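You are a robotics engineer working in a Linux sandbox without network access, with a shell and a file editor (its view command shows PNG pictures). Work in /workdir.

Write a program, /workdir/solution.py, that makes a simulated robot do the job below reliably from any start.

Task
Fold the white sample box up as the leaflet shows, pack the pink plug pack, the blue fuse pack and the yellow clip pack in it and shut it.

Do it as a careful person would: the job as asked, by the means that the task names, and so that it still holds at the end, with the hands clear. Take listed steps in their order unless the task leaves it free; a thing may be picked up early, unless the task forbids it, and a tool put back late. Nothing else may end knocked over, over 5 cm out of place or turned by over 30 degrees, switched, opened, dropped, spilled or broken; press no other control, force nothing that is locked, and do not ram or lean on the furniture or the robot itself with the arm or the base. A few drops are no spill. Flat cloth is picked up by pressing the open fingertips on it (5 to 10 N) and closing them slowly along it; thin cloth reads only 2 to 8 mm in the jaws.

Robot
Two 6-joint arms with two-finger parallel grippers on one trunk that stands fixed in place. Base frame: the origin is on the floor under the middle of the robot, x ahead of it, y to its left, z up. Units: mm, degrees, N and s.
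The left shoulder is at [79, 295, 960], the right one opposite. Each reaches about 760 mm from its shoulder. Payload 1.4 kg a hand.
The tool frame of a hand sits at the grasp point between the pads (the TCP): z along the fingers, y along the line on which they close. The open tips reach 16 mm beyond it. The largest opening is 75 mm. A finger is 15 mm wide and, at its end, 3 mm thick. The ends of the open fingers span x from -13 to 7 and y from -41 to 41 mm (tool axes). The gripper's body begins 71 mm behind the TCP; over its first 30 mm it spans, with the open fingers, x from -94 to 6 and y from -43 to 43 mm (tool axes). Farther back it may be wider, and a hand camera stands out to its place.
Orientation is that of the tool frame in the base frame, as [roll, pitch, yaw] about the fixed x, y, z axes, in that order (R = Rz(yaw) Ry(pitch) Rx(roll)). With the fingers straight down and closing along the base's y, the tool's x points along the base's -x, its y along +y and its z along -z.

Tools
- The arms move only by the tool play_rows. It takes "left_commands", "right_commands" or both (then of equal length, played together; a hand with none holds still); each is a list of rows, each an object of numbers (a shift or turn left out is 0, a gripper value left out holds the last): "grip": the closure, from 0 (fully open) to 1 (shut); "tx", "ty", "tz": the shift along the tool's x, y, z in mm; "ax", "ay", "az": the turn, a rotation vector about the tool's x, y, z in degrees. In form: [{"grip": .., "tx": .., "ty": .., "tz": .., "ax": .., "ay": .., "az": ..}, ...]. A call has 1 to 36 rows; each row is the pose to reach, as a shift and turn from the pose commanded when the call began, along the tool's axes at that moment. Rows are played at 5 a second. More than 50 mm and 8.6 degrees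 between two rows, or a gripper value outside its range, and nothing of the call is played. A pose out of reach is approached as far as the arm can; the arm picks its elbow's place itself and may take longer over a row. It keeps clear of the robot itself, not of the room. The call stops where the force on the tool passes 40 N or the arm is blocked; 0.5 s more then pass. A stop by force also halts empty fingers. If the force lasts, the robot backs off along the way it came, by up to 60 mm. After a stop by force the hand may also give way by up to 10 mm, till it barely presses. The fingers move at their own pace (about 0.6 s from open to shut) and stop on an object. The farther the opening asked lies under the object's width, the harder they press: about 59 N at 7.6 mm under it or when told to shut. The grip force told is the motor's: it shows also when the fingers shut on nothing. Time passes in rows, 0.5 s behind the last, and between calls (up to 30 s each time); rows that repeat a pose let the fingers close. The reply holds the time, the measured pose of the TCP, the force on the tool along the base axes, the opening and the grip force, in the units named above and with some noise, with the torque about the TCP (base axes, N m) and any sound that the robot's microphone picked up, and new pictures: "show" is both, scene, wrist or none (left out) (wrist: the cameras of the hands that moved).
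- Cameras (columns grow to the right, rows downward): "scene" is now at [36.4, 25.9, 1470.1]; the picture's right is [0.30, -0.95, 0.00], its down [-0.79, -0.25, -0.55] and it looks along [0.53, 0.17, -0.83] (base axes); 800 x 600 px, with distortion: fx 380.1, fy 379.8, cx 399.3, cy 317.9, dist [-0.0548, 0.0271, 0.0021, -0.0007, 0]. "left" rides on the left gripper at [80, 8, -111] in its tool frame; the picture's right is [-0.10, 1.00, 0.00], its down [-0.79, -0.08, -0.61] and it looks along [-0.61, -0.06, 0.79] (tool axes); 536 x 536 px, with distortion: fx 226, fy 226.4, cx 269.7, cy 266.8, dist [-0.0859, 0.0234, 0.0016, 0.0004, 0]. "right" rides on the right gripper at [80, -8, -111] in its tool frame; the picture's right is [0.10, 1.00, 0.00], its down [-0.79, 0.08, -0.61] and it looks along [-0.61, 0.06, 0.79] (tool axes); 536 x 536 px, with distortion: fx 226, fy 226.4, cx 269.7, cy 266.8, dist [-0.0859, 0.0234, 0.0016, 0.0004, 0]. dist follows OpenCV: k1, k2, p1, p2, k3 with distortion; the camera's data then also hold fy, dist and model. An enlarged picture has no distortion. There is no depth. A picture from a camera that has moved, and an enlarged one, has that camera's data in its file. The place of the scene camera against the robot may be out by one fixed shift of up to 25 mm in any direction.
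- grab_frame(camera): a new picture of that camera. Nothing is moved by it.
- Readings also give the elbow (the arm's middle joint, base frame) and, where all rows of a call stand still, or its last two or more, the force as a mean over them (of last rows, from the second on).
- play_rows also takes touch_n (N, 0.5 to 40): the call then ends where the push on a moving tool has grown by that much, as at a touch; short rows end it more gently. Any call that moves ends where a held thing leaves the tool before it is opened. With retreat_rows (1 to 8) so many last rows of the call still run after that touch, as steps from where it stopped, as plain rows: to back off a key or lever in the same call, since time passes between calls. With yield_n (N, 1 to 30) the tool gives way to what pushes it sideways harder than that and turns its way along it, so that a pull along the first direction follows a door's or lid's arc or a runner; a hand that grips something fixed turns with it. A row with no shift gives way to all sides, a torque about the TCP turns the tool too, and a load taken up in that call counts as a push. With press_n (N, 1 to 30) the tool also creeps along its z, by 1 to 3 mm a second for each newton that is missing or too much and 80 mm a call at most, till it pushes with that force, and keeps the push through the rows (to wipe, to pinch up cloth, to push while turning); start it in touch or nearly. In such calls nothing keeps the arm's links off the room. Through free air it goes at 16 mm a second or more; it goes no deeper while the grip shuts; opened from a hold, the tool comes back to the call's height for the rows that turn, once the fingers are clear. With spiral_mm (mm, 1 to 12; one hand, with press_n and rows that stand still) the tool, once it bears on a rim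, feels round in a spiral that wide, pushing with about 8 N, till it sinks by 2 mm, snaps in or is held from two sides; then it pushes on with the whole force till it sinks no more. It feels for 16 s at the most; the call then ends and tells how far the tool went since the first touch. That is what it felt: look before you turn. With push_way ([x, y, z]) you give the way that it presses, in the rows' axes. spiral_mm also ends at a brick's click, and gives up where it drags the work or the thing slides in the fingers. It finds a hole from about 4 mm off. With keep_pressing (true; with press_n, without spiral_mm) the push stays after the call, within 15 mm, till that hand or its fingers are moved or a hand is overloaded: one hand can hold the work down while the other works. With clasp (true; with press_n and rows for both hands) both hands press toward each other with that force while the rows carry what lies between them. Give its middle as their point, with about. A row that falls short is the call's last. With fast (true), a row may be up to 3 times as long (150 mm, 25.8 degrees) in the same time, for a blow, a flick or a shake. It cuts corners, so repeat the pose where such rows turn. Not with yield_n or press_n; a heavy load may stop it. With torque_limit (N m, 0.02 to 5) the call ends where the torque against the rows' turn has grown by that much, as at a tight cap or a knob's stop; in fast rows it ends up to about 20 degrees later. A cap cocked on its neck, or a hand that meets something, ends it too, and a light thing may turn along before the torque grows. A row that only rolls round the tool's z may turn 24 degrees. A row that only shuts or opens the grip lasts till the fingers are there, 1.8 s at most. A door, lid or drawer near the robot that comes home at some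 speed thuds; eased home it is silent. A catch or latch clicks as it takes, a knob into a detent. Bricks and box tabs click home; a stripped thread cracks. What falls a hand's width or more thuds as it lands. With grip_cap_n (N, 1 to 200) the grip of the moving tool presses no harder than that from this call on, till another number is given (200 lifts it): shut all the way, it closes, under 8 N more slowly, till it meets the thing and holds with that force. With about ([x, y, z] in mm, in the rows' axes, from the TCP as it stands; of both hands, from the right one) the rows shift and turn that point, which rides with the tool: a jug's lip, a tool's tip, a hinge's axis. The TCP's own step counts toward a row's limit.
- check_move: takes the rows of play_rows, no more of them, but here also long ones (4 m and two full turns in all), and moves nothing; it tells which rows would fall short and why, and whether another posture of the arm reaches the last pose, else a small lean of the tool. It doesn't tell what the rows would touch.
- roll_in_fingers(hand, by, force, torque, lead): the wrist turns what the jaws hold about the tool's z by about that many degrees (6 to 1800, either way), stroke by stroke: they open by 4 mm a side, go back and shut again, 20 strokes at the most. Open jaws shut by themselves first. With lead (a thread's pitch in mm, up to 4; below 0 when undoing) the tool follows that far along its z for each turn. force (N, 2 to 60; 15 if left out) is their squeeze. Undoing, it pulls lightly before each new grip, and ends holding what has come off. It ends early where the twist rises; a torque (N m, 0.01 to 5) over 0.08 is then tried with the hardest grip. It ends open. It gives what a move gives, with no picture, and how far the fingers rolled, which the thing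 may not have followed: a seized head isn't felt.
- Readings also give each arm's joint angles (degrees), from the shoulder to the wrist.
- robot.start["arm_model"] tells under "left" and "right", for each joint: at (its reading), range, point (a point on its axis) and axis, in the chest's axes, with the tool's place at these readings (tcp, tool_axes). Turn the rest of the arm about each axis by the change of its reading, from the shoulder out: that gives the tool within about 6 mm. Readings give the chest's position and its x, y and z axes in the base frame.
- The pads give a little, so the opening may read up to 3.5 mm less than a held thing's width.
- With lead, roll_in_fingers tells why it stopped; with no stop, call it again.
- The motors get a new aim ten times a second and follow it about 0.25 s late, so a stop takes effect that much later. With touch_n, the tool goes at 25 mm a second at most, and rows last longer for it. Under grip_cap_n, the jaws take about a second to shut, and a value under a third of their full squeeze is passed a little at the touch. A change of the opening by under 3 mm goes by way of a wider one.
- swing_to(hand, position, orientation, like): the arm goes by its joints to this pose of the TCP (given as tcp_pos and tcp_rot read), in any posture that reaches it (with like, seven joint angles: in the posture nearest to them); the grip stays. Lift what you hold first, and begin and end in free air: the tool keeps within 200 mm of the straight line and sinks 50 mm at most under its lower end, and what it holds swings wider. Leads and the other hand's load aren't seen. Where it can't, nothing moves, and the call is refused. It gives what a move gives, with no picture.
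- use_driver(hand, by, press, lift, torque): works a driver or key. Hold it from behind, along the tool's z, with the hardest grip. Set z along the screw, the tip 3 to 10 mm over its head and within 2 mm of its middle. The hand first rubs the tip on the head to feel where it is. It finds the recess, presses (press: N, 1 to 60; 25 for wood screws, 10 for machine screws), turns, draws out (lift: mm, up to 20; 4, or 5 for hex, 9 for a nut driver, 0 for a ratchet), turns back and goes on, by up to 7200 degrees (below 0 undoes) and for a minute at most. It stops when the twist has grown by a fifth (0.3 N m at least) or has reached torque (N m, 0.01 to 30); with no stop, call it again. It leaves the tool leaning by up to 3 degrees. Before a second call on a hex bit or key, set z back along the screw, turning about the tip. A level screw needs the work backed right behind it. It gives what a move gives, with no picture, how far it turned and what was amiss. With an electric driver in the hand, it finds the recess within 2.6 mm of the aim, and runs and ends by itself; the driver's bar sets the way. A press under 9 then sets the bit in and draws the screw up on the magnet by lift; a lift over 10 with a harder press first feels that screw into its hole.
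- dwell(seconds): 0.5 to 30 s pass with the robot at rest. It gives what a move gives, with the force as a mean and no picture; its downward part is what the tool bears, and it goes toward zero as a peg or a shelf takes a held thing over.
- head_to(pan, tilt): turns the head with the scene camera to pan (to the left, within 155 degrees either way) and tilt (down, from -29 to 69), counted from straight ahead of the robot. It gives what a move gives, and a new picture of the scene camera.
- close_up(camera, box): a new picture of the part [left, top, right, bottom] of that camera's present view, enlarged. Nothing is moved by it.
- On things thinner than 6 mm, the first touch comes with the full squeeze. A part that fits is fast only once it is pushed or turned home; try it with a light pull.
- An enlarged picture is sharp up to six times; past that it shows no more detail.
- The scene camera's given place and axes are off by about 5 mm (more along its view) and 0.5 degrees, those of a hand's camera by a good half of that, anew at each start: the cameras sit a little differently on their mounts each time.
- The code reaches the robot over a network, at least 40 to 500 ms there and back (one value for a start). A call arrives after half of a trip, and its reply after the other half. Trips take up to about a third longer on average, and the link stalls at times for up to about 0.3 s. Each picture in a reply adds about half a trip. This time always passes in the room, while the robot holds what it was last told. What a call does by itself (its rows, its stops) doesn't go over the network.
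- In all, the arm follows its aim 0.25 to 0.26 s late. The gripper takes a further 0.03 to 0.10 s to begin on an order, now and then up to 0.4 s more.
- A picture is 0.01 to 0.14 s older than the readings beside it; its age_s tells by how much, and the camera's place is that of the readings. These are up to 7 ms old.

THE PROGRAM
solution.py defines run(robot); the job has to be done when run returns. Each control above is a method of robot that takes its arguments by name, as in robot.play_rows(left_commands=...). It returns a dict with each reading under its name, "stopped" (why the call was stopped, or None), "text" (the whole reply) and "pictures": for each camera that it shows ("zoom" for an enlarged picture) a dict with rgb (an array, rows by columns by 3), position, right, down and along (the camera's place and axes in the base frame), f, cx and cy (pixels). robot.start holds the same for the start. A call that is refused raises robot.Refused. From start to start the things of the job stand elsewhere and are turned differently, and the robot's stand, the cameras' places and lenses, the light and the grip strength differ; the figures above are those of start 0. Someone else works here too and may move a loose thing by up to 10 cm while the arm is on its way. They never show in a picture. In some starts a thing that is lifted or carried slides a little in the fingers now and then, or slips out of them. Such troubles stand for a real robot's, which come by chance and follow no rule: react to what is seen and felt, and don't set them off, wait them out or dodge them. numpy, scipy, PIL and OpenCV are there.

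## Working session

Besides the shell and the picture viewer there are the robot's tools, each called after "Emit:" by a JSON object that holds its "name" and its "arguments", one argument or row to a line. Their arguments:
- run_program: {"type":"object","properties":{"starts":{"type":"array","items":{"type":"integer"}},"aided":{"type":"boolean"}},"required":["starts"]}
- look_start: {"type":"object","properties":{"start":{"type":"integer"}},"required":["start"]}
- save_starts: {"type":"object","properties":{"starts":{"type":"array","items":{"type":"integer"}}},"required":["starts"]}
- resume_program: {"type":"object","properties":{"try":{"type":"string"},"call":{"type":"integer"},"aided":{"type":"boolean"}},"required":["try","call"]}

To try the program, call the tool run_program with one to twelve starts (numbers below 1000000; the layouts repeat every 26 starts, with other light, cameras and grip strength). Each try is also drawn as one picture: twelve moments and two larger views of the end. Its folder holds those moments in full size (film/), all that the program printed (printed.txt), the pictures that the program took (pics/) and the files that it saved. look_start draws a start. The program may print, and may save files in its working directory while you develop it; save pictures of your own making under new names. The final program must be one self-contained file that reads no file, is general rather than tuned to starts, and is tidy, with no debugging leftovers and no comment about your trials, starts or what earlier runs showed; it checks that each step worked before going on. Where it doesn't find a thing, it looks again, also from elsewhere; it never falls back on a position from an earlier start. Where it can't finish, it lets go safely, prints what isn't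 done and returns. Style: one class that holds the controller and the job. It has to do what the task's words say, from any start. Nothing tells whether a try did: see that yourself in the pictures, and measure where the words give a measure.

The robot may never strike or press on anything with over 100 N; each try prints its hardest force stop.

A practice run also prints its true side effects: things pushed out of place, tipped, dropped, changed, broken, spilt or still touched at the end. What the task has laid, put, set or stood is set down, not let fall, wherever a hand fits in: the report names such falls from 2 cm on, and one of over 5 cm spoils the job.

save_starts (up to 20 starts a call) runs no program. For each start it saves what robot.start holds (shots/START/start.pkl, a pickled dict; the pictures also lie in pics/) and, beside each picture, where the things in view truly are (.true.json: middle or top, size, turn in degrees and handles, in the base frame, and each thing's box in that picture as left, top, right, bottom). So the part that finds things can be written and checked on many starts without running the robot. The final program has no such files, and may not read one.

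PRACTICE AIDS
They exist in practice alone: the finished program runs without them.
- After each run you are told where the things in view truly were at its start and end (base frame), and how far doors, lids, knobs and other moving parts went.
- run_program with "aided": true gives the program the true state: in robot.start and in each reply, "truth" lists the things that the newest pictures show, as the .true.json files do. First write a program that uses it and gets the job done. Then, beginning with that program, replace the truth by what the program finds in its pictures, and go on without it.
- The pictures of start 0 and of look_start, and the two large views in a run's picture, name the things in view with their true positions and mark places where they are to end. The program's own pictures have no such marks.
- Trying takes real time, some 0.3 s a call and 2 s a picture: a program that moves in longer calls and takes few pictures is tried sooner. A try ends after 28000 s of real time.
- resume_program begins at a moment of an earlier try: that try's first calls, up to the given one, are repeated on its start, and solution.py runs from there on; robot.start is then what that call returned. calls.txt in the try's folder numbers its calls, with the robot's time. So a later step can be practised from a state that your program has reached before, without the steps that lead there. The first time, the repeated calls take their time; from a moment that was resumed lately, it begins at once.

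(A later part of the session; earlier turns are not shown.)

Emit:
{"name": "run_program", "arguments": {
  "starts": [7,0,5,1,3,10],
  "aided": true
}}

```text
start 7: the program ran to its end; ended at 412 s after 162 calls; force stops 0; side effects: none; picture: runs/071_start7/film.png
truly, at the start (base frame, mm): white sample box middle [458.0, 43.0, 751.0], turned -5.0 degrees; pink plug pack middle [357.0, -225.0, 759.0], turned -95.0 degrees; white sample box inside top [458.0, 44.0, 753.0], turned -5.0 degrees; blue fuse pack middle [452.0, -289.0, 759.0], turned 8.0 degrees; yellow clip pack middle [484.0, -187.0, 759.0], turned -68.0 degrees; blue trial plug middle [405.0, -365.0, 794.0], turned -90.0 degrees; white sample box left side middle [365.0, 50.0, 751.0], turned to -0.0 degrees (shut 90.0, open 0.0); white sample box left front ear middle [358.0, -35.0, 751.0], turned to -0.0 degrees (shut 90.0, open 0.0); red trial plug middle [405.0, -430.0, 794.0], turned -90.0 degrees; white sample box left back ear middle [372.0, 133.0, 751.0], turned to 0.0 degrees (shut 90.0, open 0.0); white sample box inner wall middle [447.0, -90.0, 751.0], turned to 0.0 degrees (shut 90.0, open 0.0); white twin adaptor middle [507.0, -400.0, 786.0], turned -90.0 degrees; white sample box front wall middle [451.0, -40.0, 751.0], turned to -0.0 degrees (shut 90.0, open 0.0); white sample box wall top middle [449.0, -65.0, 751.0], turned to -0.0 degrees (shut 90.0, open 0.0); white sample box back wall middle [465.0, 126.0, 751.0], turned to -0.0 degrees (shut 90.0, open 0.0); white sample box left lid wing middle [389.0, 213.0, 751.0], turned to 0.0 degrees (shut 90.0, open 0.0)
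truly, at the end (base frame, mm): white sample box middle [458.0, 51.0, 751.0], turned -4.0 degrees; pink plug pack middle [357.0, -225.0, 759.0], turned -95.0 degrees; white sample box inside top [458.0, 52.0, 753.0], turned -4.0 degrees; blue fuse pack middle [452.0, -289.0, 759.0], turned 8.0 degrees; yellow clip pack middle [484.0, -187.0, 759.0], turned -68.0 degrees; red trial plug middle [405.0, -430.0, 794.0], turned -90.0 degrees; blue trial plug middle [405.0, -365.0, 794.0], turned -90.0 degrees; orange pilot light middle [390.0, -590.0, 789.0], turned -90.0 degrees; white twin adaptor middle [507.0, -400.0, 786.0], turned -90.0 degrees; white sample box left lid wing middle [387.0, 220.0, 752.0], turned to 0.0 degrees (shut 90.0, open 0.0); pin fit test work board middle [460.0, -590.0, 765.0], turned -90.0 degrees; white sample box lid flap middle [474.0, 285.0, 752.0], turned to 0.0 degrees (shut 90.0, open 0.0); pin fit tester middle [508.0, -590.0, 780.0], turned -90.0 degrees; white sample box left back ear middle [388.0, 138.0, 772.0], turned to -0.0 degrees (shut 90.0, open 0.0); white sample box lid middle [469.0, 211.0, 752.0], turned to -0.1 degrees (shut 90.0, open 0.0)
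truly, parts that move: white sample box left side turns from 90 (shut) to 0 (open) degrees: -0 at the start, -0 to 133.4 on the way, 77 at the end; white sample box left front ear turns from 90 (shut) to 0 (open) degrees: -0 at the start, -0 to -0 on the way, 0 at the end; white sample box left back ear turns from 90 (shut) to 0 (open) degrees: 0 at the start, 0 to 0.1 on the way, -0 at the end; white sample box inner wall turns from 90 (shut) to 0 (open) degrees: 0 at the start, 0 to 0 on the way, 0 at the end; white sample box front wall turns from 90 (shut) to 0 (open) degrees: -0 at the start, -0 to 0.1 on the way, 0.1 at the end; white sample box wall top turns from 90 (shut) to 0 (open) degrees: -0 at the start, -0 to 0.2 on the way, 0.2 at the end; white sample box back wall turns from 90 (shut) to 0 (open) degrees: -0 at the start, -0.2 to 0.2 on the way, 0.1 at the end; white sample box left lid wing turns from 90 (shut) to 0 (open) degrees: 0 at the start, 0 to 0 on the way, 0 at the end
Trying again: the box has moved
Trying again: the box has moved
STUCK the box's far side would not fold up

start 0: the program ran to its end; ended at 944 s after 353 calls; force stops 2, the hardest at 45 N; side effects: none; picture: runs/071_start0/film.png
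truly, at the start (base frame, mm): white sample box middle [509.0, 208.0, 751.0], turned -24.0 degrees; pink plug pack middle [416.0, -76.0, 759.0], turned 49.0 degrees; white sample box inside top [510.0, 209.0, 753.0], turned -24.0 degrees; blue fuse pack middle [567.0, -78.0, 759.0], turned 167.0 degrees; yellow clip pack middle [564.0, -9.0, 759.0], turned -68.0 degrees; white sample box left front ear middle [389.0, 168.0, 751.0], turned to -0.0 degrees (shut 90.0, open 0.0); white sample box left side middle [424.0, 246.0, 751.0], turned to -0.0 degrees (shut 90.0, open 0.0); orange pilot light middle [440.0, -390.0, 789.0], turned -90.0 degrees; white sample box front wall middle [475.0, 132.0, 751.0], turned to -0.0 degrees (shut 90.0, open 0.0); white sample box wall top middle [465.0, 109.0, 751.0], turned to -0.0 degrees (shut 90.0, open 0.0); white sample box left back ear middle [458.0, 321.0, 751.0], turned to 0.0 degrees (shut 90.0, open 0.0); white sample box inner wall middle [455.0, 86.0, 751.0], turned to 0.0 degrees (shut 90.0, open 0.0); white sample box back wall middle [543.0, 283.0, 751.0], turned to -0.0 degrees (shut 90.0, open 0.0); white sample box left lid wing middle [501.0, 391.0, 751.0], turned to 0.0 degrees (shut 90.0, open 0.0); pin fit test work board middle [510.0, -390.0, 765.0], turned -90.0 degrees; white sample box right front ear middle [559.0, 92.0, 751.0], turned to -0.0 degrees (shut 90.0, open 0.0)
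truly, at the end (base frame, mm): white sample box middle [459.0, 203.0, 752.0], turned -14.0 degrees; pink plug pack middle [416.0, -76.0, 759.0], turned 49.0 degrees; white sample box inside top [459.0, 205.0, 753.0], turned -14.0 degrees; blue fuse pack middle [567.0, -78.0, 759.0], turned 167.0 degrees; yellow clip pack middle [564.0, -9.0, 759.0], turned -67.0 degrees; orange pilot light middle [440.0, -390.0, 789.0], turned -90.0 degrees; white sample box left lid wing middle [420.0, 382.0, 752.0], turned to 0.1 degrees (shut 90.0, open 0.0); white sample box left back ear middle [418.0, 271.0, 780.0], turned to 95.8 degrees (shut 90.0, open 0.0); white sample box left side middle [382.0, 223.0, 772.0], turned to 69.4 degrees (shut 90.0, open 0.0); red trial plug middle [455.0, -230.0, 794.0], turned -90.0 degrees; pin fit test work board middle [510.0, -390.0, 765.0], turned -90.0 degrees; white sample box lid middle [499.0, 359.0, 751.0], turned to 0.0 degrees (shut 90.0, open 0.0); white sample box lid flap middle [517.0, 430.0, 752.0], turned to 0.0 degrees (shut 90.0, open 0.0); white sample box back wall middle [480.0, 284.0, 751.0], turned to 0.1 degrees (shut 90.0, open 0.0); white sample box left front ear middle [368.0, 139.0, 775.0], turned to 16.2 degrees (shut 90.0, open 0.0); pin fit tester middle [558.0, -390.0, 780.0], turned -90.0 degrees
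truly, parts that move: white sample box left front ear turns from 90 (shut) to 0 (open) degrees: -0 at the start, -0 to 16.3 on the way, 16.2 at the end; white sample box left side turns from 90 (shut) to 0 (open) degrees: -0 at the start, -0 to 128.5 on the way, 69.4 at the end; white sample box front wall turns from 90 (shut) to 0 (open) degrees: -0 at the start, -0.8 to 0.7 on the way, -0.4 at the end; white sample box wall top turns from 90 (shut) to 0 (open) degrees: -0 at the start, -0 to 4.1 on the way, 2.1 at the end; white sample box left back ear turns from 90 (shut) to 0 (open) degrees: 0 at the start, 0 to 163.4 on the way, 95.8 at the end; white sample box inner wall turns from 90 (shut) to 0 (open) degrees: 0 at the start, 0 to 46.2 on the way, 22.5 at the end; white sample box back wall turns from 90 (shut) to 0 (open) degrees: -0 at the start, -0.6 to 0.2 on the way, 0.1 at the end; white sample box left lid wing turns from 90 (shut) to 0 (open) degrees: 0 at the start, 0 to 0.1 on the way, 0.1 at the end
Trying again: the left hand was stopped
Trying again: the left hand was stopped
Trying again: the box's near side is out of reach
Trying again: the box's near side is out of reach
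STUCK the box's rim would not fold up

start 5: the program ran to its end; ended at 936 s after 277 calls; force stops 0; side effects: none; picture: runs/071_start5/film.png
truly, at the start (base frame, mm): white sample box middle [423.0, 189.0, 751.0], turned 12.0 degrees; pink plug pack middle [380.0, -50.0, 759.0], turned -110.0 degrees; white sample box inside top [422.0, 190.0, 753.0], turned 12.0 degrees; blue fuse pack middle [460.0, -130.0, 759.0], turned 178.0 degrees; yellow clip pack middle [494.0, -60.0, 759.0], turned -109.0 degrees; white sample box left side middle [331.0, 170.0, 751.0], turned to -0.0 degrees (shut 90.0, open 0.0); white sample box left front ear middle [349.0, 86.0, 751.0], turned to -0.0 degrees (shut 90.0, open 0.0); blue trial plug middle [405.0, -215.0, 794.0], turned -90.0 degrees; white sample box left back ear middle [315.0, 251.0, 751.0], turned to 0.0 degrees (shut 90.0, open 0.0); white sample box front wall middle [439.0, 107.0, 751.0], turned to -0.0 degrees (shut 90.0, open 0.0); red trial plug middle [405.0, -280.0, 794.0], turned -90.0 degrees; white sample box wall top middle [444.0, 83.0, 751.0], turned to -0.0 degrees (shut 90.0, open 0.0); white sample box inner wall middle [449.0, 59.0, 751.0], turned to 0.0 degrees (shut 90.0, open 0.0); white sample box back wall middle [406.0, 270.0, 751.0], turned to -0.0 degrees (shut 90.0, open 0.0); white sample box left lid wing middle [308.0, 332.0, 751.0], turned to 0.0 degrees (shut 90.0, open 0.0); white twin adaptor middle [507.0, -250.0, 786.0], turned -90.0 degrees
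truly, at the end (base frame, mm): white sample box middle [396.0, 289.0, 752.0], turned 7.0 degrees; pink plug pack middle [380.0, -50.0, 759.0], turned -110.0 degrees; white sample box inside top [396.0, 290.0, 753.0], turned 7.0 degrees; blue fuse pack middle [460.0, -130.0, 759.0], turned 178.0 degrees; yellow clip pack middle [494.0, -60.0, 759.0], turned -109.0 degrees; white sample box left lid wing middle [295.0, 442.0, 752.0], turned to 0.0 degrees (shut 90.0, open 0.0); orange pilot light middle [390.0, -440.0, 789.0], turned -90.0 degrees; white sample box left back ear middle [338.0, 337.0, 778.0], turned to 97.9 degrees (shut 90.0, open 0.0); white sample box left side middle [321.0, 280.0, 773.0], turned to 77.8 degrees (shut 90.0, open 0.0); white sample box lid middle [377.0, 449.0, 752.0], turned to 0.0 degrees (shut 90.0, open 0.0); white sample box lid flap middle [369.0, 522.0, 751.0], turned to 0.0 degrees (shut 90.0, open 0.0); white sample box back wall middle [387.0, 371.0, 752.0], turned to 0.1 degrees (shut 90.0, open 0.0); red trial plug middle [405.0, -280.0, 794.0], turned -90.0 degrees; white sample box right back ear middle [441.0, 350.0, 777.0], turned to 95.1 degrees (shut 90.0, open 0.0); white sample box left front ear middle [354.0, 224.0, 778.0], turned to 88.5 degrees (shut 90.0, open 0.0); pin fit test work board middle [460.0, -440.0, 765.0], turned -90.0 degrees
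truly, parts that move: white sample box left side turns from 90 (shut) to 0 (open) degrees: -0 at the start, -0 to 133 on the way, 77.8 at the end; white sample box left front ear turns from 90 (shut) to 0 (open) degrees: -0 at the start, -0.3 to 152.3 on the way, 88.5 at the end; white sample box left back ear turns from 90 (shut) to 0 (open) degrees: 0 at the start, -0.1 to 167.6 on the way, 97.9 at the end; white sample box front wall turns from 90 (shut) to 0 (open) degrees: -0 at the start, -0.8 to 0.7 on the way, -0.5 at the end; white sample box wall top turns from 90 (shut) to 0 (open) degrees: -0 at the start, -0 to 4 on the way, 1 at the end; white sample box inner wall turns from 90 (shut) to 0 (open) degrees: 0 at the start, 0 to 48.7 on the way, 26.7 at the end; white sample box back wall turns from 90 (shut) to 0 (open) degrees: -0 at the start, -0.3 to 0.2 on the way, 0.1 at the end; white sample box left lid wing turns from 90 (shut) to 0 (open) degrees: 0 at the start, 0 to 0 on the way, 0 at the end
Trying again: the left hand was stopped
STUCK the box's rim would not fold up

start 1: the program crashed; ended at 119 s after 44 calls; force stops 1, the hardest at 44 N; side effects: sample box is still touched; sample box left side is still touched; picture: runs/071_start1/film.png
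truly, at the start (base frame, mm): white sample box middle [523.0, 91.0, 751.0], turned 6.0 degrees; pink plug pack middle [409.0, -108.0, 759.0], turned -138.0 degrees; white sample box inside top [523.0, 93.0, 753.0], turned 6.0 degrees; blue fuse pack middle [497.0, -134.0, 759.0], turned -69.0 degrees; yellow clip pack middle [582.0, -147.0, 759.0], turned -74.0 degrees; blue trial plug middle [455.0, -265.0, 794.0], turned -90.0 degrees; white sample box left back ear middle [422.0, 164.0, 751.0], turned to 0.0 degrees (shut 90.0, open 0.0); red trial plug middle [455.0, -330.0, 794.0], turned -90.0 degrees; white sample box left side middle [430.0, 82.0, 751.0], turned to 0.0 degrees (shut 90.0, open 0.0); white sample box left lid wing middle [423.0, 246.0, 752.0], turned to 0.0 degrees (shut 90.0, open 0.0); white sample box left front ear middle [439.0, -3.0, 751.0], turned to -0.0 degrees (shut 90.0, open 0.0); white twin adaptor middle [557.0, -300.0, 786.0], turned -90.0 degrees; white sample box back wall middle [514.0, 174.0, 751.0], turned to 0.0 degrees (shut 90.0, open 0.0); white sample box lid middle [506.0, 252.0, 752.0], turned to 0.0 degrees (shut 90.0, open 0.0); white sample box inner wall middle [537.0, -41.0, 751.0], turned to -0.0 degrees (shut 90.0, open 0.0); white sample box front wall middle [532.0, 9.0, 751.0], turned to 0.0 degrees (shut 90.0, open 0.0)
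truly, at the end (base frame, mm): white sample box middle [521.0, 91.0, 751.0], turned 6.0 degrees; pink plug pack middle [409.0, -108.0, 759.0], turned -138.0 degrees; white sample box inside top [521.0, 93.0, 753.0], turned 6.0 degrees; blue fuse pack middle [497.0, -134.0, 759.0], turned -69.0 degrees; yellow clip pack middle [582.0, -147.0, 759.0], turned -74.0 degrees; white sample box left side middle [430.0, 82.0, 759.0], turned to 20.7 degrees (shut 90.0, open 0.0); white sample box left back ear middle [422.0, 164.0, 759.0], turned to 0.1 degrees (shut 90.0, open 0.0); white sample box left front ear middle [439.0, -3.0, 759.0], turned to 0.0 degrees (shut 90.0, open 0.0); white sample box back wall middle [513.0, 174.0, 751.0], turned to 0.0 degrees (shut 90.0, open 0.0); white sample box front wall middle [530.0, 9.0, 752.0], turned to -0.0 degrees (shut 90.0, open 0.0); white sample box wall top middle [532.0, -16.0, 752.0], turned to -0.0 degrees (shut 90.0, open 0.0); white sample box left lid wing middle [422.0, 246.0, 752.0], turned to 0.1 degrees (shut 90.0, open 0.0); white sample box inner wall middle [535.0, -41.0, 752.0], turned to -0.0 degrees (shut 90.0, open 0.0); white sample box lid middle [505.0, 252.0, 752.0], turned to -0.0 degrees (shut 90.0, open 0.0); white sample box right side middle [614.0, 101.0, 752.0], turned to 0.0 degrees (shut 90.0, open 0.0); white sample box right back ear middle [605.0, 183.0, 752.0], turned to 0.1 degrees (shut 90.0, open 0.0)
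truly, parts that move: white sample box left back ear turns from 90 (shut) to 0 (open) degrees: 0 at the start, 0 to 0.1 on the way, 0.1 at the end; white sample box left side turns from 90 (shut) to 0 (open) degrees: 0 at the start, 0 to 20.7 on the way, 20.7 at the end; white sample box left lid wing turns from 90 (shut) to 0 (open) degrees: 0 at the start, 0 to 0.1 on the way, 0.1 at the end; white sample box left front ear turns from 90 (shut) to 0 (open) degrees: -0 at the start, -0 to -0 on the way, 0 at the end; white sample box back wall turns from 90 (shut) to 0 (open) degrees: 0 at the start, 0 to 0.1 on the way, 0 at the end; white sample box lid turns from 90 (shut) to 0 (open) degrees: 0 at the start, 0 to 0 on the way, -0 at the end; white sample box inner wall turns from 90 (shut) to 0 (open) degrees: -0 at the start, -0 to -0 on the way, -0 at the end; white sample box front wall turns from 90 (shut) to 0 (open) degrees: 0 at the start, 0 to 0 on the way, -0 at the end
Trying again: the left hand was stopped
Traceback (most recent call last):
  File "solution.py", line 1371, in run
    try: _run(robot)
         ~~~~^^^^^^^
  File "solution.py", line 1358, in run
    j.bend('near side',142,12,74)
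    ~~~~~~^^^^^^^^^^^^^^^^^^^^^^^
  File "solution.py", line 1104, in bend
    self.repeat(act, [panel], lambda: self.bent(panel) >= enough, 6, "the box's %s would not fold up" % panel)
    ~~~~~~~~~~~^^^^^^^^^^^^^^^^^^^^^^^^^^^^^^^^^^^^^^^^^^^^^^^^^^^^^^^^^^^^^^^^^^^^^^^^^^^^^^^^^^^^^^^^^^^^^^^
  File "solution.py", line 843, in repeat
    self.look(*panels)
    ~~~~~~~~~^^^^^^^^^
  File "solution.py", line 1312, in look
    super().look(*panels); T=s.seen_truth
    ~~~~~~~~~~~~^^^^^^^^^
  File "solution.py", line 816, in look
    self.clear_hands()
    ~~~~~~~~~~~~~~~~^^
  File "solution.py", line 463, in clear_hands
    self.park(hand)
    ~~~~~~~~~^^^^^^
  File "solution.py", line 455, in park
    self.travel(hand, inv(self.box) @ self.true_pose(hand, PARKED[hand]), self.opening[hand], np.inf)
    ~~~~~~~~~~~^^^^^^^^^^^^^^^^^^^^^^^^^^^^^^^^^^^^^^^^^^^^^^^^^^^^^^^^^^^^^^^^^^^^^^^^^^^^^^^^^^^^^^
  File "solution.py", line 437, in travel
    self.swing(hand, pose([0, 0, 10]) @ self.read_pose(hand))
    ~~~~~~~~~~^^^^^^^^^^^^^^^^^^^^^^^^^^^^^^^^^^^^^^^^^^^^^^^
  File "solution.py", line 330, in swing
    self.reading = self.robot.swing_to(hand=hand, position=goal[:3, 3].tolist(), orientation=angles.tolist())
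                   ~~~~~~~~~~~~~~~~~~~^^^^^^^^^^^^^^^^^^^^^^^^^^^^^^^^^^^^^^^^^^^^^^^^^^^^^^^^^^^^^^^^^^^^^^^
  File "solution.py", line 1241, in g
    r=f(**kw)
Refused: it found no way there; nothing moved

start 3: the program ran to its end; ended at 799 s after 234 calls; force stops 3, the hardest at 40 N; side effects: none; picture: runs/071_start3/film.png
truly, at the start (base frame, mm): white sample box middle [494.0, 110.0, 751.0], turned 20.0 degrees; pink plug pack middle [465.0, -152.0, 759.0], turned -113.0 degrees; white sample box inside top [493.0, 112.0, 753.0], turned 20.0 degrees; blue fuse pack middle [382.0, -93.0, 759.0], turned -161.0 degrees; yellow clip pack middle [562.0, -111.0, 759.0], turned -81.0 degrees; white sample box left back ear middle [378.0, 156.0, 751.0], turned to 0.0 degrees (shut 90.0, open 0.0); white sample box left side middle [406.0, 79.0, 751.0], turned to 0.0 degrees (shut 90.0, open 0.0); white sample box left lid wing middle [360.0, 236.0, 751.0], turned to 0.0 degrees (shut 90.0, open 0.0); white sample box left front ear middle [436.0, -2.0, 751.0], turned to -0.0 degrees (shut 90.0, open 0.0); white sample box back wall middle [465.0, 189.0, 751.0], turned to -0.0 degrees (shut 90.0, open 0.0); blue trial plug middle [455.0, -265.0, 794.0], turned -90.0 degrees; white sample box lid middle [439.0, 262.0, 751.0], turned to -0.0 degrees (shut 90.0, open 0.0); white sample box front wall middle [522.0, 32.0, 751.0], turned to -0.0 degrees (shut 90.0, open 0.0); white sample box wall top middle [531.0, 9.0, 751.0], turned to -0.0 degrees (shut 90.0, open 0.0); red trial plug middle [455.0, -330.0, 794.0], turned -90.0 degrees; white sample box inner wall middle [539.0, -14.0, 751.0], turned to 0.0 degrees (shut 90.0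, open 0.0)
truly, at the end (base frame, mm): white sample box middle [474.0, 107.0, 752.0], turned 24.0 degrees; pink plug pack middle [465.0, -152.0, 759.0], turned -113.0 degrees; white sample box inside top [473.0, 109.0, 753.0], turned 24.0 degrees; blue fuse pack middle [382.0, -93.0, 759.0], turned -161.0 degrees; yellow clip pack middle [562.0, -111.0, 759.0], turned -81.0 degrees; orange pilot light middle [440.0, -490.0, 789.0], turned -90.0 degrees; white sample box lid flap middle [379.0, 321.0, 752.0], turned to 0.0 degrees (shut 90.0, open 0.0); red trial plug middle [455.0, -330.0, 794.0], turned -90.0 degrees; white sample box left lid wing middle [332.0, 223.0, 751.0], turned to -0.0 degrees (shut 90.0, open 0.0); blue trial plug middle [455.0, -265.0, 794.0], turned -90.0 degrees; white sample box lid middle [409.0, 254.0, 751.0], turned to 0.1 degrees (shut 90.0, open 0.0); pin fit test work board middle [510.0, -490.0, 765.0], turned -90.0 degrees; white sample box right lid wing middle [483.0, 290.0, 752.0], turned to 0.3 degrees (shut 90.0, open 0.0); pin fit tester middle [558.0, -490.0, 780.0], turned -90.0 degrees; white sample box left back ear middle [399.0, 139.0, 780.0], turned to 86.2 degrees (shut 90.0, open 0.0); white twin adaptor middle [557.0, -300.0, 786.0], turned -90.0 degrees
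truly, parts that move: white sample box left back ear turns from 90 (shut) to 0 (open) degrees: 0 at the start, 0 to 153.4 on the way, 86.2 at the end; white sample box left side turns from 90 (shut) to 0 (open) degrees: 0 at the start, 0 to 127.7 on the way, 71.2 at the end; white sample box left lid wing turns from 90 (shut) to 0 (open) degrees: 0 at the start, 0 to 0 on the way, -0 at the end; white sample box left front ear turns from 90 (shut) to 0 (open) degrees: -0 at the start, -0 to -0 on the way, -0 at the end; white sample box back wall turns from 90 (shut) to 0 (open) degrees: -0 at the start, -0.7 to 0.3 on the way, -0.1 at the end; white sample box lid turns from 90 (shut) to 0 (open) degrees: -0 at the start, -0.5 to 0.2 on the way, 0.1 at the end; white sample box front wall turns from 90 (shut) to 0 (open) degrees: -0 at the start, -0.1 to 0.6 on the way, 0.2 at the end; white sample box wall top turns from 90 (shut) to 0 (open) degrees: -0 at the start, -0.1 to 0.4 on the way, 0.3 at the end
Trying again: the right hand was stopped
Trying again: the right hand was stopped
STUCK the box's far front ear would not fold in

start 10: the program ran to its end; ended at 708 s after 222 calls; force stops 0; side effects: none; picture: runs/071_start10/film.png
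truly, at the start (base frame, mm): white sample box middle [374.0, 131.0, 751.0], turned -8.0 degrees; pink plug pack middle [344.0, -105.0, 759.0], turned 23.0 degrees; white sample box inside top [374.0, 133.0, 753.0], turned -8.0 degrees; blue fuse pack middle [415.0, -102.0, 759.0], turned -88.0 degrees; yellow clip pack middle [480.0, -74.0, 759.0], turned -93.0 degrees; blue trial plug middle [355.0, -215.0, 794.0], turned -90.0 degrees; red trial plug middle [355.0, -280.0, 794.0], turned -90.0 degrees; white sample box left front ear middle [271.0, 59.0, 751.0], turned to -0.0 degrees (shut 90.0, open 0.0); white sample box left side middle [282.0, 143.0, 751.0], turned to -0.0 degrees (shut 90.0, open 0.0); white twin adaptor middle [457.0, -250.0, 786.0], turned -90.0 degrees; white sample box front wall middle [363.0, 49.0, 751.0], turned to -0.0 degrees (shut 90.0, open 0.0); white sample box wall top middle [360.0, 24.0, 751.0], turned to -0.0 degrees (shut 90.0, open 0.0); white sample box inner wall middle [357.0, 0.0, 751.0], turned to 0.0 degrees (shut 90.0, open 0.0); white sample box left back ear middle [293.0, 225.0, 751.0], turned to 0.0 degrees (shut 90.0, open 0.0); white sample box back wall middle [385.0, 214.0, 751.0], turned to -0.0 degrees (shut 90.0, open 0.0); white sample box right front ear middle [455.0, 34.0, 751.0], turned to -0.0 degrees (shut 90.0, open 0.0)
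truly, at the end (base frame, mm): white sample box middle [377.0, 130.0, 752.0], turned -8.0 degrees; pink plug pack middle [344.0, -105.0, 759.0], turned 23.0 degrees; white sample box inside top [377.0, 132.0, 753.0], turned -8.0 degrees; blue fuse pack middle [415.0, -102.0, 759.0], turned -88.0 degrees; yellow clip pack middle [480.0, -74.0, 759.0], turned -93.0 degrees; orange pilot light middle [340.0, -440.0, 789.0], turned -90.0 degrees; red trial plug middle [355.0, -280.0, 794.0], turned -90.0 degrees; white sample box left lid wing middle [316.0, 304.0, 752.0], turned to -0.0 degrees (shut 90.0, open 0.0); pin fit test work board middle [410.0, -440.0, 765.0], turned -90.0 degrees; pin fit tester middle [458.0, -440.0, 780.0], turned -90.0 degrees; blue trial plug middle [355.0, -215.0, 794.0], turned -90.0 degrees; white sample box lid flap middle [408.0, 363.0, 752.0], turned to -0.0 degrees (shut 90.0, open 0.0); white sample box lid middle [398.0, 290.0, 752.0], turned to -0.1 degrees (shut 90.0, open 0.0); white sample box left back ear middle [329.0, 191.0, 779.0], turned to 99.3 degrees (shut 90.0, open 0.0); white twin adaptor middle [457.0, -250.0, 786.0], turned -90.0 degrees; white sample box back wall middle [388.0, 213.0, 752.0], turned to 0.0 degrees (shut 90.0, open 0.0)
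truly, parts that move: white sample box left front ear turns from 90 (shut) to 0 (open) degrees: -0 at the start, -0.2 to -0 on the way, -0.2 at the end; white sample box left side turns from 90 (shut) to 0 (open) degrees: -0 at the start, -0 to 133 on the way, 72.1 at the end; white sample box front wall turns from 90 (shut) to 0 (open) degrees: -0 at the start, -0 to 0.5 on the way, 0.1 at the end; white sample box wall top turns from 90 (shut) to 0 (open) degrees: -0 at the start, -0 to -0 on the way, -0 at the end; white sample box inner wall turns from 90 (shut) to 0 (open) degrees: 0 at the start, 0 to 0 on the way, -0 at the end; white sample box left back ear turns from 90 (shut) to 0 (open) degrees: 0 at the start, 0 to 166.8 on the way, 99.3 at the end; white sample box back wall turns from 90 (shut) to 0 (open) degrees: -0 at the start, -0 to 0.2 on the way, 0 at the end; white sample box right front ear turns from 90 (shut) to 0 (open) degrees: -0 at the start, -0.1 to 164.8 on the way, 98.1 at the end
STUCK the box's near front ear would not fold in
```

```bash
cd /workdir && wc -l src/*.py && cat b && cat lg && cat exp/f1.py && ls runs | tail -12
```

```text
  203 src/00_head.py
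  143 src/10_arm.py
  118 src/15_room.py
  246 src/20_see.py
  136 src/25_look.py
   70 src/30_hold.py
   69 src/35_shift.py
  120 src/40_fold.py
   55 src/45_ears.py
   67 src/50_front.py
  112 src/90_dev.py
 1339 total
#!/bin/sh
# ./b eN [run call] [grep]
cd /workdir; rm -f /tmp/dry/*
if [ -n "$2" ] && [ "$2" != - ]; then
 d=$(ls -d runs/$2_*); f=/tmp/state.pkl; python3 -c "
import pickle
g=open('$d/states.pkl','rb'); r=None
try:
    while True:
        k,s=pickle.load(g)
        if k==$3: r=s
except EOFError: open('$f','wb').write(r)
" || exit 1
 python3 build.py exp/$1.py $f
else python3 build.py exp/$1.py; fi && python3 dry.py $4
#!/bin/sh
d=${1:-$(ls -d /workdir/runs/* | tail -1)}; echo $d; grep -v '\[\] $' $d/log.txt | grep -v "grab_frame\|\[''\] $" | cut -c1-${W:-260}
def run(robot):
    j=Dev(robot)
    for h in HANDS: j.swing(h,PARKED[h])
    if DRY:
        j.table=pose([458.36,42.52,750],turn('z',-4.73)); j.arm_base={h:inv(j.table) for h in HANDS}; j.scene_base=inv(j.table)
    else: j.find_blank()
    pic,cam=j.enlarge([(x,y,0) for x in (-170,200) for y in (-130,-360)]); pickle.dump((pic,cam,j.state()),open('packs.pkl','wb'))
    if not DRY:
        T={t['name']:t for t in robot.start['truth']}; T.update(j.robot.truth); f=T.get('floor') or T['white sample box']; B=pose([*f['centre'][:2],750],turn('z',f['yaw']))
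        j.packs={n:(inv(B)@pose(t['centre'],turn('z',t['yaw'])),np.array(t['size'])) for n,t in T.items() if n.endswith(' pack')}
        j.ground=np.vstack([j.ground]+[p[0][:3,3] for p in j.packs.values()])
        j.say(to_step(j.table)[[0,1,2,5]],[(n[:4],to_step(p[0])[[0,1,5]].round().tolist()) for n,p in j.packs.items()])
    for h in HANDS:
        if DRY: j.calibrate(h); j.look()
        else: j.repeat(lambda:j.calibrate(h),[],lambda:j.calibrated(h),3,'cal')
    j.bend('near side',142,12,74)
    j.bend('far side',142,12,74,'front','rim')
    j.make_room('front','rim')
    for e in ('far back ear','near back ear','far front ear','near front ear'): j.fold_ear(e)
    for s in ('far side','near side'): j.right_side(s)
    j.bend('rim',150,2,52,'front')
    f=j.follow
    def follow(*a,**k): j.verbose=True; f(*a,**k); j.verbose=False
    j.follow=follow
    j.roll_front(); j.look('near side','far side'); j.press_rim(); j.look('front')
067_start7
068_start7
069_start7
070_start0
070_start5
070_start7
071_start0
071_start1
071_start10
071_start3
071_start5
071_start7
```

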